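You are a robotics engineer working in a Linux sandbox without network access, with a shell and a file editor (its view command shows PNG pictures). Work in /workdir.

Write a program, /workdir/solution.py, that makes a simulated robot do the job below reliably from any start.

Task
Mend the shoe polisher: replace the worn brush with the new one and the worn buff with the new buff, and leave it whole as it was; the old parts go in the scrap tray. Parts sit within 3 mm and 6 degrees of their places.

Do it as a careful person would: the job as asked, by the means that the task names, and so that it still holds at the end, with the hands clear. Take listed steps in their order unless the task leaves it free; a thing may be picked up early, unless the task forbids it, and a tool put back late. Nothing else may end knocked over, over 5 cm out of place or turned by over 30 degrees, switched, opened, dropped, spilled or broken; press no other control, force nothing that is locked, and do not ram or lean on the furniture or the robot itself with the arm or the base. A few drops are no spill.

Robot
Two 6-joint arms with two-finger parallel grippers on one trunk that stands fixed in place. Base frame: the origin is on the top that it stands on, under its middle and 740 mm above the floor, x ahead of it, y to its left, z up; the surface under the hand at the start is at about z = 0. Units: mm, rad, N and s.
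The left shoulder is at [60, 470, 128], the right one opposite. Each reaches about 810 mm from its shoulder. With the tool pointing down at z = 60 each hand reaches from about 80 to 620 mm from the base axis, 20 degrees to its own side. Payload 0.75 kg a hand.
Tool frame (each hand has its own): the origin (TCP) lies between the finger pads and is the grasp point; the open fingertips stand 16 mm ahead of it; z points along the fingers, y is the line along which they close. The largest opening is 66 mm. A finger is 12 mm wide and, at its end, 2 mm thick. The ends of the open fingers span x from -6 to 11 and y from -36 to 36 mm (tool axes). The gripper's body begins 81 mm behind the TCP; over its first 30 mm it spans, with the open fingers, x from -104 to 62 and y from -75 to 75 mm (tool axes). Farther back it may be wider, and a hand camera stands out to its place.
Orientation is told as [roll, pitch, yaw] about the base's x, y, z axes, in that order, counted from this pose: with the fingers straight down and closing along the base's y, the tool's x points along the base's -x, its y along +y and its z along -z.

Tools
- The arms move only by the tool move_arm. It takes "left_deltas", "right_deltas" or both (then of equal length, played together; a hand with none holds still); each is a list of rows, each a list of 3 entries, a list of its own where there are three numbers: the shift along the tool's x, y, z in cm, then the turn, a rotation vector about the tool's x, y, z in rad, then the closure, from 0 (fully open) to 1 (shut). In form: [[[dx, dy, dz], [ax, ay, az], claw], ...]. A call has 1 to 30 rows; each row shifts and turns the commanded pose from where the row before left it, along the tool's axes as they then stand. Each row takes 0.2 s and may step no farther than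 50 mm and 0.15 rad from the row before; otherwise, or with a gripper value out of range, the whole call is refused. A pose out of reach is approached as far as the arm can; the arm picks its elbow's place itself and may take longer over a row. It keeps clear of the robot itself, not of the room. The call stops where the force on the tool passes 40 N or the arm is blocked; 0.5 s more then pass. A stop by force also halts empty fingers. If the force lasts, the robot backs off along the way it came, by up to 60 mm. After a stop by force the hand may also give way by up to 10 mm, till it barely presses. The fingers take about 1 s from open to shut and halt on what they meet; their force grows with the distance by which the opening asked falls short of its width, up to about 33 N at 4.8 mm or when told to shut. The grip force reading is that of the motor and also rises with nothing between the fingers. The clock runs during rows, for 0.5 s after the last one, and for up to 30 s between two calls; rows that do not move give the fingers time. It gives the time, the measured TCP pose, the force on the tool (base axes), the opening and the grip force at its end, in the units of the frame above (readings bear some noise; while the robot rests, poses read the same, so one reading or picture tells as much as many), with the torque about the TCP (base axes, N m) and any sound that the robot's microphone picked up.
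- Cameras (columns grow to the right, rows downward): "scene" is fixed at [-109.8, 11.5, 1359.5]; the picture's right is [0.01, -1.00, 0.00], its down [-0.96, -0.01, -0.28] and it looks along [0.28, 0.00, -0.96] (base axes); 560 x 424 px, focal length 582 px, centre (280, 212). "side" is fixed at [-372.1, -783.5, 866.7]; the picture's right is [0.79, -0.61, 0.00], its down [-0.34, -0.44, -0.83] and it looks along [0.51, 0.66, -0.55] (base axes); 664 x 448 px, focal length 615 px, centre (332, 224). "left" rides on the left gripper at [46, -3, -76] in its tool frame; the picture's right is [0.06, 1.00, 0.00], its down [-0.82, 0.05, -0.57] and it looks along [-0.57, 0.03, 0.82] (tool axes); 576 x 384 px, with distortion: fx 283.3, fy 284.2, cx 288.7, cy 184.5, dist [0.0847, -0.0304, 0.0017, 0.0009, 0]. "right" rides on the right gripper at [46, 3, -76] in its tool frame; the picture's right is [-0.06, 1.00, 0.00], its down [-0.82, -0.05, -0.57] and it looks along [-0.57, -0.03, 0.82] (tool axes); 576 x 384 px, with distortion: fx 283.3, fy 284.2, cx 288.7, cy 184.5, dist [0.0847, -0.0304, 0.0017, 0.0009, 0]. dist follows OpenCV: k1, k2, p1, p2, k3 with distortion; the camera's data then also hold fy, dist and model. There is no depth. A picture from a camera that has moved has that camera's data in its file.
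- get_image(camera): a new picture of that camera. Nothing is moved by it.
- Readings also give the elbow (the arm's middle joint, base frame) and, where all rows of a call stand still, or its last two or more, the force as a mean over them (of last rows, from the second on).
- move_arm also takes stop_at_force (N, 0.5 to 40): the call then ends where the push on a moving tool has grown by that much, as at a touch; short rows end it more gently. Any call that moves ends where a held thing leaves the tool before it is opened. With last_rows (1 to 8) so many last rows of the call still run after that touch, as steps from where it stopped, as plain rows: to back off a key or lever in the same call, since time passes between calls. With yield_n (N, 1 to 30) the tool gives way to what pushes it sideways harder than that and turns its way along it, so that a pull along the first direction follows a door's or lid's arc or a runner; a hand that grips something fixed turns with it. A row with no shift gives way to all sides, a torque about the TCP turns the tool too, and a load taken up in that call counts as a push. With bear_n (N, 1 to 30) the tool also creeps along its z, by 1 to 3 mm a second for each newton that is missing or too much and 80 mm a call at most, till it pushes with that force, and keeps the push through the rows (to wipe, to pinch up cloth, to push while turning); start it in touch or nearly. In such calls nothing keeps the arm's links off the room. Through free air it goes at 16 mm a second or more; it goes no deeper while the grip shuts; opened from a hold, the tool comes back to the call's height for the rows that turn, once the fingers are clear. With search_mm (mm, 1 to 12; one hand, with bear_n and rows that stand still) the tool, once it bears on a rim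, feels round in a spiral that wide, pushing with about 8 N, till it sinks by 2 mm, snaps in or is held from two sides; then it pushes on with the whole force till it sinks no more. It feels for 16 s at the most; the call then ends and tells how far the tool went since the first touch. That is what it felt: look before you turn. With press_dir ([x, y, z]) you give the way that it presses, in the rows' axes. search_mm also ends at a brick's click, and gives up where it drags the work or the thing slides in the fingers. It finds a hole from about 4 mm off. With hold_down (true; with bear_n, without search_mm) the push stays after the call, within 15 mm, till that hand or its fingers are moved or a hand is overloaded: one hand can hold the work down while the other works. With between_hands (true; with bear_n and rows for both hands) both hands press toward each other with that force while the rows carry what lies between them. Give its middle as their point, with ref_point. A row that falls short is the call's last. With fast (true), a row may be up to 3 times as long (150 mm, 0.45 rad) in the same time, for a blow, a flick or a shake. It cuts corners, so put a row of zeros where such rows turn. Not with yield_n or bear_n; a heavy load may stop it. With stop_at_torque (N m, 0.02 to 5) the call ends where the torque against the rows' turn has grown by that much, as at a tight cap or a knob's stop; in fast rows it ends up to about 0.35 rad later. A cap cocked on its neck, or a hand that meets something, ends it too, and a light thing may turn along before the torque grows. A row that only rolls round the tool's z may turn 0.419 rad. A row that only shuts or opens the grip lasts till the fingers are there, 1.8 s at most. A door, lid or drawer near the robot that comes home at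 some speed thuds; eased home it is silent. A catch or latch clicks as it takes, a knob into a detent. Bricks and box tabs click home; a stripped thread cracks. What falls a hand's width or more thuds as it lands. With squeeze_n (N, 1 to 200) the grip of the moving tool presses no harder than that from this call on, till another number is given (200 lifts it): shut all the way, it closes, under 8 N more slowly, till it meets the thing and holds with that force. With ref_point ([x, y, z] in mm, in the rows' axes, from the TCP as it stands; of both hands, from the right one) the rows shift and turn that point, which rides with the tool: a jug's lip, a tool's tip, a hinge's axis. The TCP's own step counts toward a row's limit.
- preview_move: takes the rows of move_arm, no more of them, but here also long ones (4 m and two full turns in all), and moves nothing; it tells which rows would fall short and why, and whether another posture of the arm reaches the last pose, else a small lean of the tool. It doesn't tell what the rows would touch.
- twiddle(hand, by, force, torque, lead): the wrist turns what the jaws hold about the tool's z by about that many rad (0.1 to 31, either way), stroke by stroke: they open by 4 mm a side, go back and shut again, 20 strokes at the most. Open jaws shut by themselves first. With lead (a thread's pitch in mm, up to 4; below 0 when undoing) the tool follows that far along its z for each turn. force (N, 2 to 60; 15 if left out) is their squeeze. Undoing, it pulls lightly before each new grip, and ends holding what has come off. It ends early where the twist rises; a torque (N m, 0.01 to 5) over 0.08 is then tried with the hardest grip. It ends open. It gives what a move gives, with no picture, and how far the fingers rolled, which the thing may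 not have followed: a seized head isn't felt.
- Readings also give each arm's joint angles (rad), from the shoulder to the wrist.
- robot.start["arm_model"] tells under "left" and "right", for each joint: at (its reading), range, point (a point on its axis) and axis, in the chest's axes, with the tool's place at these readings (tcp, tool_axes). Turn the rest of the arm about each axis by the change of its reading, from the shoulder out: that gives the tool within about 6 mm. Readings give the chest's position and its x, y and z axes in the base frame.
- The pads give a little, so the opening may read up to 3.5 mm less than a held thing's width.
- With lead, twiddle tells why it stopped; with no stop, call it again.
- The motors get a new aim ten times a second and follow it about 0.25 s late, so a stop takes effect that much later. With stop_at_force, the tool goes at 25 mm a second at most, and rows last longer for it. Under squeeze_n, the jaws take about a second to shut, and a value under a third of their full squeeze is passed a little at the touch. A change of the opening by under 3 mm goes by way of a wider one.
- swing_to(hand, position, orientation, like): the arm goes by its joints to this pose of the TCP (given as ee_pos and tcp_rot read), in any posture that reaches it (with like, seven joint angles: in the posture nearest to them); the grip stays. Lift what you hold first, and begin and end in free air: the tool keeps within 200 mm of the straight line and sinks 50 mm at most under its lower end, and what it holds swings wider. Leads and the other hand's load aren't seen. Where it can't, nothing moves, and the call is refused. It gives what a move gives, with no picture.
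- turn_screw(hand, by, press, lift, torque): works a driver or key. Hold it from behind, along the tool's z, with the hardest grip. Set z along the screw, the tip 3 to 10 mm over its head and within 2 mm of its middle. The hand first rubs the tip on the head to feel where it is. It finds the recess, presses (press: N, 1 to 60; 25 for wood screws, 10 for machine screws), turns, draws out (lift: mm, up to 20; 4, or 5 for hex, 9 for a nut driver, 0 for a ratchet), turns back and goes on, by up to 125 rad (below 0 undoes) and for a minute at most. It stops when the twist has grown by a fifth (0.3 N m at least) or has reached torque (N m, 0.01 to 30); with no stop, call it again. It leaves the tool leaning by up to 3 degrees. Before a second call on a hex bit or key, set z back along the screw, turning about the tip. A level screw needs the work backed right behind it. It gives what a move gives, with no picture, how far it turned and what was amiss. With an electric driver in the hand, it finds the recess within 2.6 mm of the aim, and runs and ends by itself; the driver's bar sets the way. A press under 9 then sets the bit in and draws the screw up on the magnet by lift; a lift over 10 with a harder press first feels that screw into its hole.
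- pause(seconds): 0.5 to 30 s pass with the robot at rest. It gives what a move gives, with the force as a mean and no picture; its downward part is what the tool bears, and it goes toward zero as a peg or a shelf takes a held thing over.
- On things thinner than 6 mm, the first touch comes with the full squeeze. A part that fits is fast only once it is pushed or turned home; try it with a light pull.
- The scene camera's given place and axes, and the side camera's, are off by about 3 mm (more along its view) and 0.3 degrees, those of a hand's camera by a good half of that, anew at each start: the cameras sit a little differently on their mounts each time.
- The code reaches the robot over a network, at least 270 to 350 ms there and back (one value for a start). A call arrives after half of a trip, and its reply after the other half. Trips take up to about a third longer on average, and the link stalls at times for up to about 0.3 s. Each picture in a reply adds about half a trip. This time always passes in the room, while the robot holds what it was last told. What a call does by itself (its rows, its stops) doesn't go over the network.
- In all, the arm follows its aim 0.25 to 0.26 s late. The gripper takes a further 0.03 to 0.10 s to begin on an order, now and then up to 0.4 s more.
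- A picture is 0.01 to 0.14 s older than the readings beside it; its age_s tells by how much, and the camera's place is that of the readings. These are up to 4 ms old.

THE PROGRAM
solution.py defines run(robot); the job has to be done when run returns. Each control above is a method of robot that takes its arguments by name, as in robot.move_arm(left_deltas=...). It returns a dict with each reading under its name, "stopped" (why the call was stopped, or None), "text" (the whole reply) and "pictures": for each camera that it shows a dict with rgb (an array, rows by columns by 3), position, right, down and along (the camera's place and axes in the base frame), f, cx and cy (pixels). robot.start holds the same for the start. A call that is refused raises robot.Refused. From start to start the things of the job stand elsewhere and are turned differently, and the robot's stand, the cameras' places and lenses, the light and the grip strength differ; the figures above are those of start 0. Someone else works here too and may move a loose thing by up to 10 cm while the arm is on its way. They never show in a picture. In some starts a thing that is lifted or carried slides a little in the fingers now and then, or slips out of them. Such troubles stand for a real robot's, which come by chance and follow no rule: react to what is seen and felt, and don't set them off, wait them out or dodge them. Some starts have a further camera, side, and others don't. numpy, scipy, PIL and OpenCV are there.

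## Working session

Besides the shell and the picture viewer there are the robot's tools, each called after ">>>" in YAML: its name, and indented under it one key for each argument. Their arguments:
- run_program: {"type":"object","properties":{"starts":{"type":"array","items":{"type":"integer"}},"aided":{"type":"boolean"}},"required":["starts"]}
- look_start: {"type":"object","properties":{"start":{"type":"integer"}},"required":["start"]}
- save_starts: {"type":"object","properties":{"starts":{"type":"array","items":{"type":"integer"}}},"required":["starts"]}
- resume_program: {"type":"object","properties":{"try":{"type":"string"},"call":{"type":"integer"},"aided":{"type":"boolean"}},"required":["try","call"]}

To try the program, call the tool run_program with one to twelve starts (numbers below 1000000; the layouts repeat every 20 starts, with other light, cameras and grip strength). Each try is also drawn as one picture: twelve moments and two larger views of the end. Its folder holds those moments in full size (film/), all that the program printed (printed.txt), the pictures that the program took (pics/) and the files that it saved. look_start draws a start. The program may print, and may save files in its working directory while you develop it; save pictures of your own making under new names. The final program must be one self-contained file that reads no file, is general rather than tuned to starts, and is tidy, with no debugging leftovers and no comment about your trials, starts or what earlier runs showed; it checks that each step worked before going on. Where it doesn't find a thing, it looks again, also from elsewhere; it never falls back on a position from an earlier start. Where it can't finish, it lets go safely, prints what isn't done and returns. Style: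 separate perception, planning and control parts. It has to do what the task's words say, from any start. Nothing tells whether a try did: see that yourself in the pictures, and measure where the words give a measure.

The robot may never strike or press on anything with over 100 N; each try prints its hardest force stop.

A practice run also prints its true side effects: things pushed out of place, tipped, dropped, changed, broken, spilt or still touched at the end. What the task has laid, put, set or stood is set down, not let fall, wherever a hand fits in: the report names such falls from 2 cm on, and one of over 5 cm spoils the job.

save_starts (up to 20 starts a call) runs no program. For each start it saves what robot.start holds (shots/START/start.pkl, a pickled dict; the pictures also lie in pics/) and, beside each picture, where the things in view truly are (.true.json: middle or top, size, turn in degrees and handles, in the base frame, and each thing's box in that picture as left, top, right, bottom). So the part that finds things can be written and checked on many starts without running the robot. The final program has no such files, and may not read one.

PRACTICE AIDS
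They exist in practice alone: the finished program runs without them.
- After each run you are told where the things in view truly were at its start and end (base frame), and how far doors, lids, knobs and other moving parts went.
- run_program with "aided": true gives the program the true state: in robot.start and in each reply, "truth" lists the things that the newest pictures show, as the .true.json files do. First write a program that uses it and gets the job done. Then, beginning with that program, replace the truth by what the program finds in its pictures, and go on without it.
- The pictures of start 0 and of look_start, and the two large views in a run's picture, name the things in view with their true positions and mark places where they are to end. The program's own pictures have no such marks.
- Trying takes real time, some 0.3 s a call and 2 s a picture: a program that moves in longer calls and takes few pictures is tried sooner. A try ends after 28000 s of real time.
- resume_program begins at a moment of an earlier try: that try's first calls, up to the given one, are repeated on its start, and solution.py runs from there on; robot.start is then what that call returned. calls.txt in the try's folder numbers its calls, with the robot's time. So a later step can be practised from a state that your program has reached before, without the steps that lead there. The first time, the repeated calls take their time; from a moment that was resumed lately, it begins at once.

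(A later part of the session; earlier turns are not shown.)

```bash
cd /workdir && sed -n 195,299p runs/047_start4/trace.txt | cut -c1-220; sed -n 95,150p src/h_plan*; sed -n 210,246p src/h_plan*; sed -n 325,473p src/h_plan*
```

```text
      #372 r lim 12 F [-0.7, 0.3, 1.7] w 41.2 ['stopped in row 7 (right hand): FORCE']
      #374 r lim 18 F [0.1, 3.0, -1.1] w 41.2 ['stopped in row 3 (right hand): FORCE']
    pushed True [ 0.5 -1.   2. ] sag [ 0.3  1.3 -2.4 -7.3  0.7  1.7]
    shaft #377 fit 0.78 L446 P[ 238.4 -121.8   95.8] a[   0. -100.   -1.] d[ 0.7 -0.5  4.1] 0.5deg
#377 mount buff cap
    rest #380 fit 0.84 L205 P[ 126.1 -175.8   10.2] a[ -2.  -1. 100.] d[-0.   0.5 -1. ] 0.6deg
      #383 r lim 15 F [0.2, -0.9, 1.4] w 48.1 
      #384 r lim 15 F [-0.9, 0.6, 1.5] w 48.1 
    closed #388 buff cap w 27.0 miss [-1.6  0.7 -0.5] q [ 1.7  0.2  2.3 -0.8  0.9 -0.9]
PROBE (-3.5, 0)
    hand #391 fit 0.75 L168 P[ 234.2 -166.9  106.9] a[  -0. -100.    0.] d[-0.6  0.  -0.7] 0.0deg
      #394 r lim 12 F [-1.6, -1.8, 0.6] w 27.0 
      #395 r lim 12 F [2.2, 0.0, 0.7] w 27.0 
      #396 r lim 12 F [0.6, -0.1, -0.5] w 27.0 ['stopped in row 4 (right hand): FORCE']
    pushed False [-1.  -1.6 12.9] sag [ 0.5  4.7 -0.8 -4.6  0.4  1.7]
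   truth [ -2. -16.  -4.] tilt 93
    hand #401 fit 0.88 L165 P[  81.5 -176.2   38.2] a[ -2.   0. 100.] d[ 0.   0.6 -0.1] 0.2deg
      #402 r lim 8 F [0.6, 0.7, 0.5] w 27.0 
      #403 r lim 8 F [-0.5, 2.1, 1.6] w 27.0 
    set_down P[  76.7 -173.8   10.6] a[  0.  -0. 100.] gap -1.5 q [1.2 0.1 2.4 0.7 0.8 1.1]
!! #405 Trying again: the buff cap does not go onto the shaft.
#405 mount buff cap
    rest #409 fit 0.79 L209 P[  76.4 -175.    10.7] a[ -2.   0. 100.] d[-0.3 -1.2 -1.3] 1.0deg
      #411 r lim 15 F [-0.7, 0.6, 1.7] w 47.9 
      #412 r lim 15 F [-0.2, 1.4, 1.6] w 47.9 
    closed #414 buff cap w 27.0 miss [-0.2 -0.6 -0.5] q [ 1.9  0.2  2.2 -0.7  1.  -0.9]
PROBE (-2.5, 0)
    hand #418 fit 0.74 L167 P[ 238.  -165.6  111.1] a[  -1. -100.   -0.] d[-1.2 -0.2 -1.4] 0.1deg
      #420 r lim 12 F [-2.7, -1.9, 0.5] w 27.0 
      #421 r lim 12 F [1.9, 0.5, -2.4] w 27.0 
      #425 r lim 12 F [0.0, 0.3, 0.7] w 27.0 ['stopped in row 4 (right hand): FORCE']
    pushed False [-0.8 -1.  12.1] sag [ -2.5   3.8  -4.6 -17.9   7.9  -4.4]
   truth [ -4. -16.  -3.] tilt 96
    hand #430 fit 0.87 L164 P[ 127.2 -174.7   32.1] a[ -0.   2. 100.] d[-0.3 -0.2  0.3] 0.1deg
      #431 r lim 8 F [-0.6, 0.2, 2.0] w 27.0 
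      #432 r lim 8 F [1.6, 0.5, 2.4] w 27.0 
    set_down P[ 128.4 -173.5   10.9] a[  0.  -0. 100.] gap -1.2 q [ 1.7  0.   2.5 -1.   0.6 -1.3]
!! #434 Trying again: the buff cap does not go onto the shaft.
#434 mount buff cap
    rest #439 fit 0.55 L222 P[ 128.  -174.    11.3] a[  0.  -0. 100.] d[-0.4 -0.6 -0.7] 0.1deg
      #441 r lim 15 F [0.9, 0.5, 1.7] w 47.9 
      #442 r lim 15 F [1.8, 0.8, 2.4] w 47.9 
    closed #444 buff cap w 27.6 miss [ 0.1  1.2 -0.1] q [0.9 0.1 2.4 1.  0.8 0.9]
PROBE (-1.5, 0)
    hand #448 fit 0.83 L173 P[ 235.9 -162.3  110.6] a[  -1. -100.   -0.] d[ 1.4  0.2 -1.8] 0.3deg
      #451 r lim 12 F [-2.3, -2.2, 0.6] w 27.6 
      #452 r lim 12 F [-3.4, -3.2, -0.9] w 27.6 
      #453 r lim 12 F [-4.9, -11.0, -1.1] w 27.7 
    pushed False [-5.2 -1.1  9.1] sag [ -0.6   2.4   1.3  -3.2   1.2 -11.2]
   truth [ -2. -13.  -9.] tilt 116
    hand #458 fit 0.67 L195 P[ 130.9 -177.3   47.7] a[ -2.   3. 100.] d[ 1.8  1.  11.9] 1.3deg
      #459 r lim 8 F [1.6, 0.9, -0.2] w 27.4 ['stopped in row 6 (right hand): FORCE']
      #460 r lim 8 F [0.0, 2.2, -0.7] w 27.2 ['stopped in row 4 (right hand): FORCE']
!! #461 Trying again: something lies under the buff cap.
#461 mount buff cap
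PROBE (0, 0)
    hand #464 fit 0.63 L196 P[ 240.  -167.1  111.6] a[  -3. -100.   -1.] d[ 1.3 -0.5  0.9] 0.7deg
      #467 r lim 12 F [-2.4, -7.2, -2.0] w 26.0 
      #468 r lim 12 F [-2.0, -8.9, -5.9] w 25.8 
    pushed False [-3.9 -1.2 20.7] sag [-2.6 10.5  9.  20.9 -2.6 -0. ]
   truth [ -2. -16.  -7.] tilt 128
!! #473 Trying again: there is no room to put the buff cap down.
#473 mount buff cap
PROBE (0, 0)
    hand #476 fit 0.52 L184 P[ 237.1 -166.7  113.3] a[  -0. -100.   -0.] d[2.2 0.1 3.2] 0.2deg
      #480 r lim 12 F [0.6, 0.4, 0.4] w 24.9 ['stopped in row 2 (right hand): FORCE']
    pushed False [-3.2 -6.3 27. ] sag [ -1.9   3.5  -0.4  -8.8  -1.  -11.9]
   truth [  0. -22.  -8.] tilt 146
!! #482 Trying again: there is no room to put the buff cap down.
#482 mount buff cap
PROBE (1.5, 0)
    hand #484 fit 0.18 L191 P[ 242.7 -167.1  108.3] a[  -1. -100.    0.] d[ 0.7 -0.2  2.1] 0.1deg
      #486 r lim 12 F [-0.3, 0.3, -0.6] w 24.9 ['stopped in row 2 (right hand): FORCE']
    pushed False [-3.7  1.5 28. ] sag [-6.2  4.6  2.6 -7.  -1.  -3. ]
   truth [ -4. -23.  -5.] tilt 157
!! #488 Trying again: there is no room to put the buff cap down.
#488 mount buff cap
PROBE (-1.5, 0)
    hand #490 fit 0.18 L179 P[ 238.4 -166.4  114.1] a[  -1. -100.    0.] d[0.8 0.2 0.2] 0.1deg
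      #494 r lim 12 F [2.3, 0.5, -1.9] w 24.9 ['stopped in row 2 (right hand): FORCE']
    pushed False [-1.8 -5.4 27. ] sag [-11.6   6.6  -0.8  -4.6   6.4  17.3]
   truth [ -1. -22.  -8.] tilt 146
!! #496 Trying again: there is no room to put the buff cap down.
#496 mount buff cap
PROBE (0, 1.5)
    hand #498 fit 0.17 L182 P[ 238.6 -171.9  109.3] a[   1. -100.   -0.] d[ 0.8 -0.4  0.9] 0.1deg
      #502 r lim 12 F [-0.4, 0.1, -1.0] w 24.9 ['stopped in row 2 (right hand): FORCE']
    pushed False [-2.6 -4.9 27. ] sag [-10.9  10.3   1.   -0.7  -0.2  10.8]
   truth [  2. -22.  -4.] tilt 153
!! #504 Trying again: there is no room to put the buff cap down.
#504 mount buff cap
PROBE (0, -1.5)
    hand #506 fit 0.17 L182 P[ 240.8 -170.7  111.7] a[   1. -100.    0.] d[0.8 0.1 0.6] 0.4deg
      #510 r lim 12 F [-2.6, -5.0, 0.9] w 24.9 
      #511 r lim 12 F [-2.1, -6.8, -0.8] w 24.9 
    pushed False [ 3.2 -6.2 24. ] sag [-11.1  10.1   0.5  -2.2   1.2  26.8]
   truth [  4. -19.  -3.] tilt 148
!! #516 Trying again: there is no room to put the buff cap down.
!! #516 Not done: replacing the buff, because the buff cap could not be handled.
!! #516 The right hand is not yet clear: there is no room to put the buff cap down.
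!! #517 The right hand is not yet clear: there is no room to put the buff cap down.
!! #518 The right hand is not yet clear: there is no room to put the buff cap down.
!! #519 The right hand is not yet clear: there is no room to put the buff cap down.
!! #519 Not done: taking the hands away, because the right hand cannot get to its rest.
real 1200
STANDOFF = 45.0
PARKING_LEANS = [(0, np.radians(40)), (150, np.radians(31))]
"""The cost of a lean of the tool at which a cap or spacer is stood on the table, and that lean."""


def finger_points(opening):
    return np.array([[x, side * (opening / 2 + y), z] for z, x0, x1, thick in FINGER_SECTIONS
                     for x in (x0, (x0 + x1) / 2, x1) for y in (0, thick) for side in (-1, 1)]) - UP


def leaning(away, pitch):
    """Tool axes that point against `away` and down by the pitch, with the camera on the low side."""
    c, s = np.cos(pitch), np.sin(pitch)
    return frame(-away * c - UP * s, away * s - UP * c)


def looking(target, away, elevation, distance):
    """The tool pose from which the camera sees the target just beyond the fingertips."""
    R = leaning(away, elevation + CAMERA_DIP - 0.3)
    eye = target + distance * (away * np.cos(elevation) + UP * np.sin(elevation))
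    return Pose(eye - R @ CAMERA_PLACE, R)


def hold_for(kind, slant):
    """The tool's pose in a part's frame, whose x points to the side from which the hand comes.

    A wheel is held by its faces, with the fingertips clear of the flange.  A cap or spacer is held
    by its rim, the tool slanted to its axis and the fingertips just short of its inner face.
    """
    if kind is WHEEL:
        return Pose([46, 0, 0], frame([-1, 0, 0], [0, 1, 0]))
    c, s = np.cos(slant), np.sin(slant)
    return Pose([16 * s - 6 * c - 2.5, 0, 16 * c + 6 * s + 1.5 - kind.half], frame([-s, 0, -c], [-c, 0, s]))


def holds_by_bore():
    """The tool's poses in the frame of a wheel that lies flat: one fingertip in its bore, one at its rim."""
    axes = [frame(-UP, [0, side, 0]) for side in (-1, 1)]
    return [Pose(np.array([31.5, 0, WHEEL.half + 13]) - 3 * R[:, 0], R) for R in axes]


def nips(point, away, depth):
    """Tool poses, each with its cost, whose fingertips come from a side and end so far beyond a point on the ground."""
    for cost, pitch, roll in ((0, 50, np.pi), (40, 65, np.pi), (80, 42, 0), (100, 35, 0)):
        tool = Pose(point - away * depth, leaning(away, np.radians(pitch))).spun(UP * roll)
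        tips = finger_points(0)[:12] @ tool.R.T
        yield cost, tool.moved(UP * (2 - tips[:, 2].min()) - tips.mean(0) * [1, 1, 0])


def regular(pose, tool):
    """A held part's pose, spun about its axis so that its x points to the hand."""
    return Pose(pose.p, frame(pose.axis, tool.along(-200).p - pose.p))


def both_ways(kind, pose):
    """A part's pose and, if its two ends are alike, the reversed one."""
        miss = self.linkage.true_tool(joints).step_to(pose)
        return self.leeway(joints) > margin and joints[2] > 0.4 and np.abs(miss).max() < 0.05

    def clearances(self, poses, opening, but=(), load=None):
        """For each tool pose, the room round the hand's body, and round the fingers with their load."""
        near = finger_points(opening)
        if load is not None:
            near = np.vstack([near, load])
        points = np.array([pose.apply(np.vstack([HAND_BODY, near])) for pose in poses])
        distances = self.room.distances(points, but)
        others = cKDTree(self.other.pose.apply(np.vstack([HAND_BODY, finger_points(66)])))
        distances = np.minimum(distances, others.query(points, distance_upper_bound=90)[0] - 20)
        body = np.minimum(distances, points[..., 2])[:, :len(HAND_BODY)].min(1)
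        return body, distances[:, len(HAND_BODY):].min(1), points[:, len(HAND_BODY):, 2].min(1)

    def choose(self, options, opening, but=(), load=None):
        """The best of (cost, tool poses, result) options; tight, awkward and shunned poses cost more."""
        least, best = np.inf, None
        for cost, poses, result in sorted(options, key=lambda option: option[0]):
            if cost >= least:
                break
            body, fingers, lowest = (values.min() for values in self.clearances(poses, opening, but, load))
            cost += 8 * max(25 - body, 0) + 15 * max(10 - fingers, 0)
            cost += sum(5 * max(40 - poses[0].apart(pose), 0) for pose in self.shunned)
            if body < 3 or fingers < -1.5 or lowest < -1.5 or cost >= least:
                continue
            postures = [self.posture(pose) for pose in (poses[0], poses[-1])]
            if all(joints is not None for joints in postures) and np.ptp(postures, axis=0).max() < 1.2:
                cost += max(map(awkwardness, postures))
                if cost < least:
                    least, best, self.chosen = cost, result, poses[0]
        return best

    def shun(self):
        """Prefer other poses to the one last chosen, which did not work."""
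        self.shunned += [self.chosen] if self.chosen else []

            poses.append(Pose(place, frame(R[:, 2], -front) if sideways else R))
        return [pose for pose in poses if self.choose([(0, [pose], True)], 66)]

    def grasp(self, part, mounted):
        """The tool pose for taking a part where it is."""
        kind, pose, options = part.kind, part.pose, []
        if on_face(pose):
            upright = Pose(pose.p, frame(pose.axis * np.sign(pose.axis[2])))
            sides = [(0, upright.spun(UP * yaw)) for yaw in np.arange(16) * np.pi / 8]
            slants = [(0, 40), (60, 30), (200, 20)]
        else:
            ways = [(0, pose)] if mounted and kind is not WHEEL else [(0, pose), (1000 * (kind is CAP), pose.flipped())]
            sides = [(cost + 200 * abs(roll), Pose(way.p, frame(way.axis)).spun(UP * roll))
                     for cost, way in ways for roll in (0, -0.25, 0.25, -0.5, 0.5, -0.85, 0.85)]
            slants = [(0, 60), (80, 70)]
        holds = [(cost, hold_for(kind, np.radians(slant))) for cost, slant in slants]
        if kind is WHEEL:
            holds = [(0, hold) for hold in holds_by_bore()] if on_face(pose) else holds[:1]
        for (side_cost, side), (hold_cost, hold) in itertools.product(sides, holds):
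            tool = side * hold
            options.append((side_cost + hold_cost, [tool, tool.along(-STANDOFF)], tool))
        return self.choose(options, opening_for(part), [part])

    def sliding(self, part):
        """The tool pose that nips a cap or spacer, and the shift that slides it along the ground into the open."""
        kind, pose, options = part.kind, part.pose, []
        point = pose.p * [1, 1, 0] + UP * self.room.floor(pose.p)
        skin = pose.apply(kind.skin)
        for yaw, length in itertools.product(np.arange(32) * np.pi / 16, (40, 70, 110)):
            away = heading(yaw)
            room = self.room.distances(np.array([skin + away * step for step in range(10, length + 1, 10)]), [part])
            askew = 0 if on_face(pose) else 200 * abs(np.sin(2 * angle_between(away, pose.axis)))
            way_cost = askew + length + 6 * max(70 - room[-1].min(), 0)
            for depth_cost, depth in ((0, 0.25), (50, -0.05), (200, -0.3)) if room.min() > -2 else ():
                for cost, tool in nips(point, away, depth * kind.radius):
                    poses = [tool, tool.moved(away * length), tool.along(-STANDOFF)]
                    options.append((cost + depth_cost + way_cost, poses, (tool, away * length)))
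        return self.choose(options, opening_to_nip(part), [part])

    def taking(self, part, mounted):
        """The tool pose for taking a part, with the shift that first frees it if it is hemmed in."""
        tool = self.grasp(part, mounted)
        if mounted or part.kind is WHEEL:
            return tool, None
        if tool and all(tool.apart(pose) > 5 for pose in self.shunned):
            if self.clearances([tool, tool.moved(UP * 20)], opening_for(part), [part])[1].min() > 3:
                return tool, None
        return self.sliding(part) or (tool, None)

    @staticmethod
    def grasp_like(part, planned, tool):
        """The planned grasp, moved to where the part has now been seen."""
        axis = part.pose.axis * np.sign(part.pose.axis @ planned.axis)
        return Pose(part.pose.p, turn_between(planned.axis, axis)) * Pose(tool.p - planned.p, tool.R)

    def offering(self):
        """The tool pose that holds a wheel out high in the middle, with its rim toward the other hand."""
        hold, side = self.arm.hold, level(self.linkage.shoulder - self.other.linkage.shoulder)
        mine, theirs = unit(UP + 1.3 * side), unit(1.3 * UP - side)
        axes = frame(mine, -theirs) if on_face(hold) else frame(AHEAD, mine)
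        tools = [way * hold.inverse() for x in (240, 300, 360) for way in both_ways(WHEEL, Pose([x, 0, 240], axes))]
        return self.choose([(0, [tool], tool) for tool in tools], 66, [self.arm.held], hold.apply(WHEEL.skin))

    def takeover(self, part):
        """The tool pose for taking a wheel from the other hand."""
        tools = [way.spun(UP * roll) * hold_for(WHEEL, 0)
                 for way in both_ways(WHEEL, part.pose) for roll in np.arange(24) * np.pi / 12]
        return self.choose([(0, [tool, tool.along(-STANDOFF)], tool) for tool in tools], 66, [part])

    def mounting(self, end):
        """The held part's hold and its pose at its seat, as seen by the hand that brings it there."""
        part, options = self.arm.held, []
        for hold, roll in itertools.product(both_ways(part.kind, self.arm.hold), (0, -0.25, 0.25, -0.5, 0.5)):
            seat = end.pose.along(part.kind.seat).spun(UP * roll)
            before = seat.along(part.kind.short_of(PIN_TIP + 13))
            options.append((200 * abs(roll), [before * hold.inverse(), seat * hold.inverse()], (hold, seat)))
        return self.choose(options, opening_for(part), [part])

    def parking(self, near, bare):
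        """The tool pose that sets the held part down on bare table, so that it can be taken again.

        A wheel held by its faces and a cap held by its open end are set on their rims, both ends in reach.
        """
        part, hold = self.arm.held, self.arm.hold
        kind = part.kind
        spots = np.array([near[0], near[1], 0.0]) + grid(260, 26)
        rims = spots[:, None] + circle(kind.radius + 12, 10)
        room = self.room.distances(rims, [part]).min(1)
        slant = angle_between(-UP, hold.axis)
        tips = [(cost, min(lean - slant, 0)) for cost, lean in PARKING_LEANS]
        if slant > np.pi / 2 or (kind is WHEEL and not on_face(hold)):
            tips = [(0, -np.pi / 2), (100, 0.12 - np.pi / 2)]
        options = []
        for spot, rim, free in zip(spots, rims, room):
            if free < 22 or spot[0] < 30 or not on_bench(spot) or self.room.floor(spot) > 0 or not bare(rim):
                continue
            cost = 0.4 * np.linalg.norm(spot[:2] - near[:2]) + 3 * max(70 - free, 0)
            for (tip_cost, tip), yaw in itertools.product(tips, np.arange(12) * np.pi / 6):
                pose = Pose(spot, turn(UP * yaw) @ turn([0, tip, 0]))
                tool = pose.moved(UP * kind.depth_below(pose)) * hold.inverse()
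                back = tool.along(-STANDOFF).moved(UP * 10)
                crowding = 2 * max(230 - np.linalg.norm(back.along(-160).p[:2]), 0)
                end_on = 0 if on_face(pose) else 300 * abs(pose.axis @ level(spot - self.linkage.shoulder))
                options.append((cost + tip_cost + crowding + end_on, [tool, back], tool))
        return self.choose(options, opening_for(part), [part])

    def scrapping(self, part, hold, halves):
        """The tool pose that sets a wheel into one of the tray's halves (-1 or 1).

        With it come the shift from which the wheel is brought in, the shift by which the fingers
        slip out, and the pose in which the wheel comes to rest.
        """
        room, options = self.room, []
        others = [other for other in room.parts if other is not part and other.pose.p[2] < 60]
        for half, slot, yaw in itertools.product(halves, range(46, 85, 6), np.arange(16) * np.pi / 8):
            spot = room.tray.along(half * slot).p * [1, 1, 0] + UP * TRAY_FLOOR
            gap = min([np.linalg.norm((other.pose.p - spot)[:2]) - other.kind.radius for other in others] + [99])
            place_cost = 0.5 * np.linalg.norm(spot - self.linkage.shoulder) + 90 * abs(np.sin(yaw)) - 5 * slot
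            place_cost += 30 * max(WHEEL.radius + 8 - gap, 0)
            layings = wheel_layings(spot, turn(UP * yaw) @ room.tray.axis, on_face(hold))
            for cost, wheel, entry, out, resting in layings:
                skin = np.vstack([wheel.apply(WHEEL.skin), resting.apply(WHEEL.skin)])
                inside = room.within_tray(skin[skin[:, 2] < 36])
                for way in both_ways(WHEEL, wheel) if inside > 2 else ():
                    tool = way * hold.inverse()
                    shifts = 0 * UP, out, out + UP * 40, entry / 2, entry + UP * 45, entry
                    options.append((place_cost + cost + 25 * max(9 - inside, 0),
                                    [tool.moved(shift) for shift in shifts], (tool, entry, out, resting)))
        return self.choose(options, 66, [part], hold.apply(WHEEL.skin))

    def way_making(self, end):
        """The least shift that takes the new wheel out of the way of the parts that come off."""
        lane = Solid(end.pose.along(190), [60, 60, 38])
        rim = end.new.pose.apply(WHEEL.skin)
        for shift in grid(60, 4):
            if lane.distances(rim + shift).min() > 0 and self.room.distances(
                    rim[rim[:, 2] > 35] + shift, [end.new]).min() > 5:
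                return shift
        return np.zeros(3)


def opening_for(part):
    """How wide the fingers are opened to go round a part."""
    return 61.0 if lies_flat(part) else part.kind.width + 20


def opening_to_nip(part):
    """The least opening of the fingers that surely goes round a cap or spacer."""
    return part.kind.width + (8 if on_face(part.pose) else 12)
```

```bash
cd /workdir; cat dev/replay.py | head -60; ls runs/047_start4 | head -20; ls runs/047_start4/pics | tail -20; ls dev
```

```text
exec(open('/workdir/dev/vt.py').read())
class Stop(BaseException): pass
class Replay:
    Refused=type('Refused',(Exception,),{})
    def __init__(s,run,upto=None):
        s.L=pickle.load(open(f'/workdir/runs/{run}/log.pkl','rb')); s.start=s.L[0][2]; s.i=0; s.upto=upto or len(s.L)-1
    def __getattr__(s,n):
        def f(**kw):
            if s.i>=s.upto: raise Stop()
            s.i+=1; m,k,r=s.L[s.i]
            if m!=n: print('diverged at',s.i,m,n); raise Stop()
            return r
        return f
def replay(run,upto=None):
    r=Replay(run,upto); job=Job(r)
    try: job.do()
    except Stop: pass
    except (Failure,Mishap) as e: print('ended',e)
    return job,r
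calls.txt
film
film.png
fits.pkl
log.pkl
pics
printed.txt
solution.py
trace.txt
529_right.json
529_right.png
534_right.json
534_right.png
537_right.json
537_right.png
540_right.json
540_right.png
543_right.json
543_right.png
548_right.json
548_right.png
551_right.json
551_right.png
557_right.json
557_right.png
560_right.json
560_right.png
569_right.json
569_right.png
ba.py
base.py
brief.py
build.sh
cal1.py
ctl.py
d0.py
e1.py
e10.py
e2.py
e3.py
e4.py
e5.py
e6.py
e7.py
e8.py
e9.py
ed.py
em.py
err0.pkl
fault.py
fits.py
gmap.py
gmap2.py
mock.py
mockall.sh
mockhand.py
mockrand.py
mont.py
moves.py
noroute.py
plant.py
pred.py
pred2.py
pred3.py
pred4.py
quick.py
replay.py
resid.py
s1.py
s2.py
s3.py
s4.py
s5.py
s6.py
s7.py
sfm.py
sh.py
startroute.py
t1.py
t2.py
t3.py
t4.py
t5.py
t6.py
t7.py
tail.py
vt.py
```

```bash
cd /workdir && cat src/e_fit*
```

```text
# =============================================================================
# Perception: fitting the outline of a known body
# =============================================================================
class Turned:
    """A body of revolution about its z axis.

    profile: (z, radius) corners with z rising; rings: (z, radius) of circles that show
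    as lines; fuzzy: ranges of z whose outline is too rough to be of use; red: whether only
    edges with red on their inner side can belong to it.
    """

    def __init__(self, profile, rings=(), fuzzy=(), red=False):
        self.profile = np.array(profile, float)
        self.profile[:, 0] += np.arange(len(profile)) * 1e-4
        self.rings, self.fuzzy, self.red = list(rings), list(fuzzy), red
        steps = np.diff(self.profile, axis=0)
        self.normals = np.column_stack([-steps[:, 1], steps[:, 0]]) / np.hypot(*steps.T)[:, None]

    def contains(self, points, skin=0.35):
        z, radius = points[..., 2], np.hypot(points[..., 0], points[..., 1])
        limit = np.minimum(*(np.interp(z + dz, *self.profile.T, left=0, right=0) for dz in (-skin, skin)))
        return radius < limit - skin

    def hides(self, points, eye):
        """Which points the body hides from the eye (all in its own frame)."""
        sight = eye - points
        reach = np.linalg.norm(sight, axis=1, keepdims=True)
        steps = np.minimum(np.geomspace(1.5, 220, 44)[None, :], reach)
        return self.contains(points[:, None] + (sight / reach)[:, None] * steps[..., None]).any(1)

    def contour(self, eye, spacing):
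        """Points on the lines seen from the eye, and the steps along those lines."""
        points, steps = [], []
        off_axis, bearing = np.hypot(eye[0], eye[1]), np.arctan2(eye[1], eye[0])

        def facing(z, radius, normal, angles):
            return normal[0] * (eye[2] - z) + normal[1] * (off_axis * np.cos(angles - bearing) - radius)

        def add_arc(z, radius, keep=None):
            count = int(max(12, 2 * np.pi * radius / spacing))
            angles = np.arange(count) * 2 * np.pi / count
            angles = angles if keep is None else angles[keep(angles)]
            c, s = np.cos(angles), np.sin(angles)
            points.append(np.column_stack([radius * c, radius * s, z + 0 * c]))
            steps.append(np.column_stack([-s, c, 0 * c]) * 2 * np.pi * radius / count)

        for z, radius in self.rings:
            add_arc(z, radius)
        for i, (start, end, normal) in enumerate(zip(self.profile, self.profile[1:], self.normals)):
            z, radius = start
            on_ring = any(np.hypot(z - rz, radius - rr) < 0.05 for rz, rr in self.rings)
            if i and radius > 0 and not on_ring:
                before = self.normals[i - 1]
                if before[0] * normal[1] - before[1] * normal[0] < 0:
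                    add_arc(z, radius, lambda a: facing(z, radius, before, a) * facing(z, radius, normal, a) < 0)
            cosine = (normal[0] * (z - eye[2]) + normal[1] * radius) / max(normal[1] * off_axis, 1e-9)
            if abs(cosine) < 1:
                count = int(max(1, np.linalg.norm(end - start) / spacing))
                shares = (np.arange(count)[:, None] + 0.5) / count
                for angle in bearing + np.array([-1, 1]) * np.arccos(cosine):
                    lift = np.array([[0, 0, 1], [np.cos(angle), np.sin(angle), 0]])
                    points.append((start + shares * (end - start)) @ lift)
                    steps.append(np.tile((end - start) @ lift / count, (count, 1)))
        points, steps = np.vstack(points), np.vstack(steps)
        keep = ~self.hides(points, eye)
        for low, high in self.fuzzy:
            keep &= (points[:, 2] < low) | (points[:, 2] > high) | (np.hypot(*points[:, :2].T) < 30)
        return points[keep], steps[keep]


class Outline:
    """The lines of a body at some pose as one view shows them."""

    def __init__(self, view, body, pose, screens=(), density=2.5):
        eye = view.pose.p
        points, steps = body.contour(pose.local(eye), density * view.pixel_size(pose.p))
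        placed = pose.apply(points)
        keep = view.shows(placed)
        for screen, at in screens:
            keep &= ~screen.hides(at.local(placed), at.local(eye))
        self.whole = len(points)
        self.points, self.placed = points[keep], placed[keep]
        self.pixels = view.project(self.placed)
        along = (view.project(self.placed + 0.01 * steps[keep] @ pose.R.T) - self.pixels) * 100
        self.lengths = np.linalg.norm(along, axis=1) + 1e-9
        self.tangents = along / self.lengths[:, None]
        self.normals = self.tangents[:, ::-1] * [1, -1]
        self.normals[np.sum((self.pixels - view.project(pose.p)) * self.normals, 1) < 0] *= -1
        self.red = body.red

    def rates(self, view, pose):
        """How far each point moves along its normal as the body is shifted and turned."""
        arms = self.placed - pose.p
        motions = np.array([0 * arms + e for e in np.eye(3)] + [np.cross(e, arms) for e in np.eye(3)])
        return ((view.project(self.placed + 1e-3 * motions) - self.pixels) * self.normals).sum(2).T * 1e3

    def nearest_edges(self, view, window):
        """How far along its normal each point has its edge, and how clear that edge is (0 to 1)."""
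        offsets = np.arange(-window - 1.5, window + 1.6, 0.5)
        grid = (self.pixels[:, None, None] + offsets[None, :, None, None] * self.normals[:, None, None]
                + np.array([-1.5, 0, 1.5])[None, None, :, None] * self.tangents[:, None, None])
        patch = view.sample(view.tones, grid, cv2.INTER_CUBIC)
        light = patch[..., 0].mean((1, 2))[:, None] + 20
        strip = patch.mean(2)
        across = np.linalg.norm(strip[:, 2:] - strip[:, :-2], axis=2) / light
        along = np.linalg.norm(patch[:, 1:-1, 2] - patch[:, 1:-1, 0], axis=2) / 3 / light
        before, here, after = across[:, :-2], across[:, 1:-1], across[:, 2:]
        clear = np.sqrt(np.maximum(here ** 2 - 4 * along[:, 1:-1] ** 2, 0))
        clear = clear / (clear + 0.04) * ((here >= before) & (here > after))
        offsets = offsets[2:-2]
        if self.red:
            inside, outside = (view.sample(view.redness, grid[:, 2:-2, 1] + step * self.normals[:, None])
                               for step in (-2, 2))
            clear *= np.clip(inside / 0.5, 0, 1) * np.clip((inside - outside) / 0.3, 0.35, 1)
        best = np.argmax(clear * np.exp(-0.5 * (offsets / (0.7 * window)) ** 2), 1)
        pick = np.arange(len(best)), best
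        bend = np.minimum(before[pick] - 2 * here[pick] + after[pick], -1e-9)
        return offsets[best] + np.clip(0.25 * (before[pick] - after[pick]) / bend, -0.25, 0.25), clear[pick]


class Fit:
    """A fitted pose; score is the share of the outline that lies on clear edges."""

    def __init__(self, pose, score, length):
        self.pose, self.score, self.length = pose, score, length


def refine(views, body, start, prior, slack, screens=(), windows=(5, 4, 3, 2, 2, 1.5, 1.5)):
    """Draw the body's outline onto the pictures' edges.

    slack: how far the pose may well lie from the prior (along its x, y, z, then about them).
    """
    pose, axes = start, np.kron(np.eye(2), prior.R)
    stiffness = axes @ np.diag(np.asarray(slack, float) ** -2) @ axes.T
    for window in windows:
        rows = []
        for view in views:
            outline = Outline(view, body, pose, screens)
            if len(outline.points) >= 8:
                rows.append(np.column_stack([*outline.nearest_edges(view, window), outline.lengths,
                                             outline.rates(view, pose)]))
        if not rows:
            return Fit(pose, 0.0, 0.0)
        rows = np.vstack(rows)
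        (offsets, clear, lengths), rates = rows[:, :3].T, rows[:, 3:]
        drift, step = prior.step_to(pose), np.zeros(6)
        for _ in range(4):
            misfit = (offsets - rates @ step) / (0.35 * window)
            weights = 0.25 * lengths * clear ** 2 / (1 + misfit ** 2)
            step = np.linalg.solve(rates.T @ (rates * weights[:, None]) + stiffness,
                                   rates.T @ (weights * offsets) - stiffness @ drift)
        pose = pose.nudged(step)
    agree = clear * np.exp(-0.5 * ((offsets - rates @ step) / 0.8) ** 2)
    return Fit(pose, float(agree @ lengths / max(lengths.sum(), 70 * len(views))), float(lengths.sum()))


def sweep(view, body, guesses, reach, plane=None, screens=(), keep=5):
    """The poses within reach of some guess whose outlines match the picture best.

    The guesses slide in the plane with the given normal, else across the line of sight.
    """
    found = []
    for guess in guesses:
        outline = Outline(view, body, guess, screens, density=4)
        if len(outline.points) < max(10, 0.3 * outline.whole):
            continue
        maps = view.edge_maps()
        span = int(reach / view.pixel_size(guess.p)) + 1
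        angles = np.arctan2(outline.normals[:, 1], outline.normals[:, 0])
        layers = np.round(angles / np.pi * len(maps)).astype(int) % len(maps)
        total = np.zeros((2 * span + 1, 2 * span + 1), np.float32)
        for layer, (u, v), length in zip(layers, np.round(outline.pixels).astype(int), outline.lengths):
            u0, v0 = max(u - span, 0), max(v - span, 0)
            patch = maps[layer, v0:v + span + 1, u0:u + span + 1]
            row, column = v0 - v + span, u0 - u + span
            total[row:row + patch.shape[0], column:column + patch.shape[1]] += length * patch
        total = cv2.GaussianBlur(total / outline.lengths.sum(), (0, 0), 0.8)
        middle = outline.placed.mean(0)
        normal = view.pose.axis if plane is None else plane
        for _ in range(2):
            _, score, _, (u, v) = cv2.minMaxLoc(total)
            cv2.circle(total, (u, v), 6, 0, -1)
            ray = view.rays(view.project(middle) + [u - span, v - span])[0]
            shift = view.pose.p + ray * ((middle - view.pose.p) @ normal) / (ray @ normal) - middle
            if np.linalg.norm(shift) < 2 * reach:
                found.append((score, guess.moved(shift)))
    found.sort(key=lambda entry: -entry[0])
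    return [pose for _, pose in found[:keep]]


def disc_poses(view, pixels, radius):
    """The two poses of a disc whose edge shows at these pixels, with z towards the camera."""
    rays = view.rays(pixels)
    cone = np.linalg.svd(np.einsum("ni,nj->nij", rays, rays)[(slice(None), *np.triu_indices(3))])[2][-1]
    upper = np.zeros((3, 3))
    upper[np.triu_indices(3)] = cone
    cone = (upper + upper.T) * -np.sign(np.linalg.det(upper + upper.T))
    (low, middle, high), axes = np.linalg.eigh(cone)
    if middle <= 0:
        return []
    ahead = axes[:, 0] * np.sign(axes[:, 0] @ rays[0])
    across, along = np.sqrt(np.array([high - middle, middle - low]) / (high - low))
    scale = radius / np.sqrt(-low * high)
    return [Pose(view.pose.p + scale * (high * along * ahead + low * across * side),
                 frame(-along * ahead - across * side))
            for side in (axes[:, 2], -axes[:, 2])]


def locate(views, body, guesses, reach, slack, plane=None, screens=(), prior=None):
    """Find a body that lies within reach of one of the guesses."""
    best = Fit(guesses[0], 0.0, 0.0)
    for view in views[-2:]:
        for start in sweep(view, body, guesses, reach, plane, screens):
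            fit = refine(views, body, start, prior or start, slack, screens)
            best = max(best, fit, key=lambda entry: entry.score)
    return best
```

```bash
cd /workdir && cat dev/vt.py | head -30; cat dev/fits.py | head -40; grep -n "truth" runs/04[1-7]*/trace.txt | awk '{t=$NF; if (t>100 || t<80) print}' | cut -c1-150
```

```text
import sys,pickle,glob,os,json,time
sys.path.insert(0,'/workdir/dev')
for f in sorted(glob.glob('/workdir/src/*.py')): exec(compile(open(f).read(),f,'exec'))
np.set_printoptions(precision=2,suppress=True,linewidth=200)
from PIL import Image,ImageDraw
def views(run,cams=('left','right'),car=None):
    L=pickle.load(open(f'/workdir/runs/{run}/log.pkl','rb')); out=[]; last=None; st=L[0][2]
    car=car or {**{n:Linkage(st,n) for n in('left','right')},**{n:Stand(st['pictures'][n]) for n in('scene','side') if n in st['pictures']}}
    for n,kw,r in L:
        if 'time' in r and 'left_ee_pos' in r: last=r
        if n=='get_image' and kw['camera'] in cams:
            c=kw['camera']; p=r['pictures'][c]
            v=View(p,car[c],np.array(last[c+'_joint angles'])[car[c].moving],last[c+'_grip_width']) if c in('left','right') else View(p,car[c])
            v.reading=last; v.truth=r.get('truth'); v.cam=c; v.tag=r.get('tag',''); out.append(v)
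    return out
def draw(view,items=(),crop=None,scale=1,text='',cover=False,gamma=1.0):
    a=255*(view.rgb/255)**gamma
    if cover: a[...,2]+=60*view.covered
    im=Image.fromarray(np.clip(a,0,255).astype('uint8'))
    if crop is None: crop=(0,0,im.width,im.height)
    im=im.crop(crop); im=im.resize((int(im.width*scale),int(im.height*scale)),Image.BICUBIC); d=ImageDraw.Draw(im)
    for k,px in enumerate(items):
        for u,v in px: 
            x,y=(u+.5-crop[0])*scale,(v+.5-crop[1])*scale; d.point((x,y),fill=[(0,255,255),(255,0,255),(255,255,0),(0,0,255)][k%4])
    d.text((2,2),text,fill=(255,255,255)); return im
def sheet(ims,cols,out='/workdir/v/a.png'):
    W=max(i.width for i in ims);H=max(i.height for i in ims); m=Image.new('RGB',(W*cols,H*((len(ims)+cols-1)//cols)))
    for k,i in enumerate(ims): m.paste(i,((k%cols)*W,(k//cols)*H))
    m.save(out)
# fits.py RUN call call ... [-s size] : zoomed overlays of the traced fits
import sys,pickle,numpy as np
from PIL import Image,ImageDraw
a=sys.argv[1:]; size=170; cols=4; sc=2.4
if '-s' in a: i=a.index('-s'); size=int(a[i+1]); sc=410/size; del a[i:i+2]
run=a[0]; L=pickle.load(open(f'/workdir/runs/{run}/log.pkl','rb')); F=pickle.load(open(f'/workdir/runs/{run}/fits.pkl','rb')); ims=[]
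for c in map(int,a[1:]):
    n,kw,r=L[c]; rgb=r['pictures'][kw['camera']]['rgb']; fs=[f for f in F if f[1]==c]
    u,v=(fs[-1][4] if fs else (288,192)); x0,y0=int(u-size/2),int(v-size/2)
    im=Image.fromarray((255*(rgb/255)**0.7).astype('uint8')).crop((x0,y0,x0+size,y0+size)).resize((int(size*sc),)*2,Image.BICUBIC); d=ImageDraw.Draw(im)
    for k,f in enumerate(fs[-3:]):
        for p in f[3]: d.point(((p[0]+.5-x0)*sc,(p[1]+.5-y0)*sc),fill=[(0,255,255),(255,0,255),(255,255,0)][k])
    d.text((2,2),'#%d '%c+' '.join('%s %.2f'%(f[0],f[2]) for f in fs[-3:]),fill=(255,255,255)); ims.append(im)
W=ims[0].width; m=Image.new('RGB',(W*min(cols,len(ims)),W*((len(ims)+cols-1)//cols)))
for k,i in enumerate(ims): m.paste(i,((k%cols)*W,(k//cols)*W))
m.save('/workdir/v/a.png')
runs/046_start13/trace.txt:87:   truth [ 3. 14. -8.] tilt 101
runs/046_start444211/trace.txt:83:   truth [  4.   5. -13.] tilt 143
runs/047_start11/trace.txt:115:   truth [  2.  11. -11.] tilt 117
runs/047_start4/trace.txt:121:   truth [-4. 11. -7.] tilt 106
runs/047_start4/trace.txt:244:   truth [ -2. -13.  -9.] tilt 116
runs/047_start4/trace.txt:255:   truth [ -2. -16.  -7.] tilt 128
runs/047_start4/trace.txt:262:   truth [  0. -22.  -8.] tilt 146
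runs/047_start4/trace.txt:269:   truth [ -4. -23.  -5.] tilt 157
runs/047_start4/trace.txt:276:   truth [ -1. -22.  -8.] tilt 146
runs/047_start4/trace.txt:283:   truth [  2. -22.  -4.] tilt 153
runs/047_start4/trace.txt:291:   truth [  4. -19.  -3.] tilt 148
runs/047_start444211/trace.txt:83:   truth [ 4. 10. -9.] tilt 116
runs/047_start444211/trace.txt:100:   truth [ 4. 12. -9.] tilt 104
runs/047_start444211/trace.txt:195:   truth [ 3. -8. -4.] tilt 114
runs/047_start444211/trace.txt:212:   truth [ 3. -8. -7.] tilt 130
```

```bash
cd /workdir && for s in 046_start13:87 046_start444211:83 047_start11:115 047_start4:121 047_start4:244 047_start444211:83 047_start444211:100 047_start444211:195 047_start444211:212; do r=${s%:*}; l=${s#*:}; echo "== $r"; sed -n "$((l-2)),$((l+8))p" runs/$r/trace.txt | cut -c1-170; done; python3 dev/fits.py 047_start4 448 458 464 476 -s 150
```

```text
== 046_start13
      #160 l lim 12 F [1.3, -1.7, -1.2] w 26.8 ['stopped in row 5 (left hand): FORCE']
    pushed False [-2.4  1.4 10.9] sag [ 1.6  0.3  1.2  3.4 -8.2 -1.5]
   truth [ 3. 14. -8.] tilt 101
    hand #165 fit 0.86 L165 P[ 71.4 128.3  35.7] a[ -1.  -0. 100.] d[-1.2 -1.1 -1.2] 0.3deg
      #166 l lim 8 F [0.2, 0.5, 1.3] w 26.8 
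      #167 l lim 8 F [0.7, 1.2, 6.6] w 26.8 
    set_down P[ 69.9 123.2  13.1] a[  0.  -0. 100.] gap 1.0 q [1.3 0.2 2.2 0.7 0.8 1.2]
!! #169 Trying again: the brush cap does not go onto the shaft.
#169 mount brush cap
    rest #173 fit 0.70 L222 P[ 73.4 124.   11.5] a[ -0.  -0. 100.] d[ 3.5  0.8 -0.5] 0.2deg
      #176 l lim 15 F [-1.1, -0.4, 2.2] w 47.8 
== 046_start444211
      #168 l lim 12 F [-2.3, 10.2, 1.0] w 27.0 
    pushed False [-9.1  2.4 -5.5] sag [ 1.4  1.8 -0.1  8.  -5.4  3. ]
   truth [  4.   5. -13.] tilt 143
    hand #181 fit 0.63 L143 P[ 70.4 229.5  49.2] a[-37.  -0.  93.] d[ 1.1 -0.3 11.7] 20.7deg
      #182 l lim 8 F [-0.9, -1.3, 1.2] w 24.7 
      #183 l lim 8 F [-0.5, -1.4, 0.1] w 24.7 ['stopped in row 5 (left hand): FORCE']
    set_down P[ 72.1 227.7  20.4] a[-36.   0.  93.] gap 4.2 q [ 1.9  0.1  2.4 -0.5  0.9 -0.8]
!! #185 Trying again: the brush cap does not go onto the shaft.
#185 mount brush cap
    rest #188 fit 0.22 L221 P[ 84.9 231.6  11.8] a[ -0.   0. 100.] d[12.8  4.  -0.2] 0.1deg
#188 seek brush cap
== 047_start11
      #207 l lim 12 F [-4.1, 10.8, -0.6] w 26.9 
    pushed False [-5.2  0.2  7.9] sag [ 2.1 -0.7 -2.   5.6 -7.1 -0.7]
   truth [  2.  11. -11.] tilt 117
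    hand #212 fit 0.79 L171 P[ 48.4 228.7  41.6] a[34.  1. 94.] d[-1.4 -1.5  4.1] 20.7deg
      #213 l lim 8 F [0.1, -0.1, 1.7] w 26.9 
      #214 l lim 8 F [0.9, 0.9, 0.4] w 26.9 ['stopped in row 6 (left hand): FORCE']
    set_down P[ 45.9 228.4  18.7] a[35.  1. 94.] gap 2.5 q [ 2.   0.1  2.4 -0.5  1.  -0.7]
!! #216 Trying again: the brush cap does not go onto the shaft.
#216 mount brush cap
    rest #219 fit 0.83 L206 P[ 40.9 228.   10.5] a[ -1.  -0. 100.] d[-5.  -0.4 -1.5] 0.6deg
      #222 l lim 15 F [-1.5, -0.7, 1.9] w 47.8 
== 047_start4
      #235 l lim 12 F [-4.5, 9.3, 2.0] w 27.0 
    pushed False [-4.3  1.5  6.4] sag [  3.7   1.1   4.2 -27.8 -11.6  -5.1]
   truth [-4. 11. -7.] tilt 106
    hand #241 fit 0.74 L163 P[ 76.9 232.5  42.8] a[28. -1. 96.] d[-0.1 -0.3  5.2] 17.5deg
      #242 l lim 8 F [-1.3, -0.5, 1.0] w 27.0 
      #243 l lim 8 F [0.3, 0.2, 4.8] w 27.0 
    set_down P[ 77.6 229.   14.5] a[30.  0. 95.] gap -1.1 q [ 1.9  0.   2.4 -0.6  1.  -0.8]
!! #245 Trying again: the brush cap does not go onto the shaft.
#245 mount brush cap
    rest #249 fit 0.63 L216 P[ 76.  228.8  11.5] a[  0.   0. 100.] d[-1.7 -0.1 -0.5] 0.1deg
      #251 l lim 15 F [1.5, -0.2, 1.4] w 47.9 
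== 047_start4
      #453 r lim 12 F [-4.9, -11.0, -1.1] w 27.7 
    pushed False [-5.2 -1.1  9.1] sag [ -0.6   2.4   1.3  -3.2   1.2 -11.2]
   truth [ -2. -13.  -9.] tilt 116
    hand #458 fit 0.67 L195 P[ 130.9 -177.3   47.7] a[ -2.   3. 100.] d[ 1.8  1.  11.9] 1.3deg
      #459 r lim 8 F [1.6, 0.9, -0.2] w 27.4 ['stopped in row 6 (right hand): FORCE']
      #460 r lim 8 F [0.0, 2.2, -0.7] w 27.2 ['stopped in row 4 (right hand): FORCE']
!! #461 Trying again: something lies under the buff cap.
#461 mount buff cap
PROBE (0, 0)
    hand #464 fit 0.63 L196 P[ 240.  -167.1  111.6] a[  -3. -100.   -1.] d[ 1.3 -0.5  0.9] 0.7deg
      #467 r lim 12 F [-2.4, -7.2, -2.0] w 26.0 
== 047_start444211
      #164 l lim 12 F [-3.1, 10.5, 0.0] w 27.0 
    pushed False [-4.4  1.5  7. ] sag [ 3.7 -1.1  2.3  2.8 -8.2 -0.5]
   truth [ 4. 10. -9.] tilt 116
    hand #169 fit 0.81 L171 P[ 69.8 227.5  44.7] a[28. -1. 96.] d[1.1 0.  6.9] 17.1deg
      #170 l lim 8 F [-0.1, -0.9, 2.4] w 27.0 
      #171 l lim 8 F [-0.8, -1.8, 1.3] w 27.0 ['stopped in row 4 (left hand): FORCE']
    set_down P[ 71.8 228.   20.1] a[28. -0. 96.] gap 4.6 q [ 1.9  0.   2.4 -0.5  0.9 -0.8]
!! #173 Trying again: the brush cap does not go onto the shaft.
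#173 mount brush cap
    rest #176 fit 0.84 L203 P[ 65.7 230.6  10.6] a[ -1.   1. 100.] d[-6.2  2.6 -1.4] 0.7deg
      #179 l lim 15 F [-0.2, -0.1, 1.6] w 48.1 
== 047_start444211
      #189 l lim 12 F [0.0, -2.1, -1.6] w 27.0 ['stopped in row 5 (left hand): FORCE']
    pushed False [-4.1  0.8 10.1] sag [ 2.4 -0.1  0.7  1.8 -8.2 -4.5]
   truth [ 4. 12. -9.] tilt 104
    hand #194 fit 0.80 L168 P[ 47.1 173.8  29.9] a[  6.  -5. 100.] d[-2.   1.2 -3.9] 4.0deg
      #195 l lim 8 F [-0.3, -1.4, 1.6] w 27.0 
      #196 l lim 8 F [-0.7, -1.3, 1.3] w 27.0 
    set_down P[ 45.7 174.5  11.7] a[  5.  -4. 100.] gap -1.2 q [ 2.   0.   2.4 -0.7  0.8 -1.1]
!! #198 Trying again: the brush cap does not go onto the shaft.
#198 mount brush cap
    rest #201 fit 0.84 L209 P[ 42.5 177.8  10.7] a[ -2.   0. 100.] d[-3.2  3.3 -1.3] 1.1deg
      #204 l lim 15 F [-0.1, 0.1, 1.8] w 48.1 
== 047_start444211
      #351 r lim 12 F [-1.8, -6.4, 2.2] w 26.8 
    pushed False [-0.9  0.6  1.5] sag [ 0.3 -0.4  0.7 -3.5 -3.7  4.6]
   truth [ 3. -8. -4.] tilt 114
    hand #359 fit 0.72 L161 P[  49.4 -176.5   35.9] a[ -1.   0. 100.] d[-1.2 -0.1 -1.4] 0.1deg
      #360 r lim 8 F [1.1, -0.1, 1.2] w 26.0 
      #361 r lim 8 F [0.6, -0.8, 3.6] w 26.0 
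    set_down P[  46.5 -174.7   10.4] a[ -1.  -0. 100.] gap -1.7 q [ 2.   0.1  2.4 -0.8  0.8 -1.1]
!! #363 Trying again: the buff cap does not go onto the shaft.
#363 mount buff cap
    rest #366 fit 0.89 L209 P[  43.7 -176.4   10.9] a[ -1.   0. 100.] d[-2.8 -1.7 -1.1] 0.3deg
      #369 r lim 15 F [0.0, 0.9, 1.7] w 48.1 
== 047_start444211
      #384 r lim 12 F [-3.4, -9.4, 2.2] w 27.0 
    pushed False [-4.3 -0.   0.5] sag [ 0.6  0.6  1.1 -6.6 -5.7  1.3]
   truth [ 3. -8. -7.] tilt 130
    hand #393 fit 0.76 L171 P[  48.  -228.2   48.2] a[38. -0. 92.] d[0.1 0.7 9.8] 23.3deg
      #394 r lim 8 F [-1.0, 0.5, 2.2] w 26.3 
      #395 r lim 8 F [0.8, -0.9, 0.7] w 26.3 ['stopped in row 5 (right hand): FORCE']
    set_down P[  45.3 -228.8   22.2] a[39. -1. 92.] gap 5.7 q [ 2.   0.1  2.4 -0.6  1.  -0.7]
!! #397 Trying again: the buff cap does not go onto the shaft.
#397 mount buff cap
    rest #400 fit 0.89 L207 P[  31.1 -230.3   11.1] a[  0.  -0. 100.] d[-14.3  -1.5  -0.9] 0.2deg
    rest #402 fit 0.84 L213 P[  31.2 -230.5   10.5] a[ -1.   1. 100.] d[ 0.2 -0.1 -0.6] 0.8deg
```

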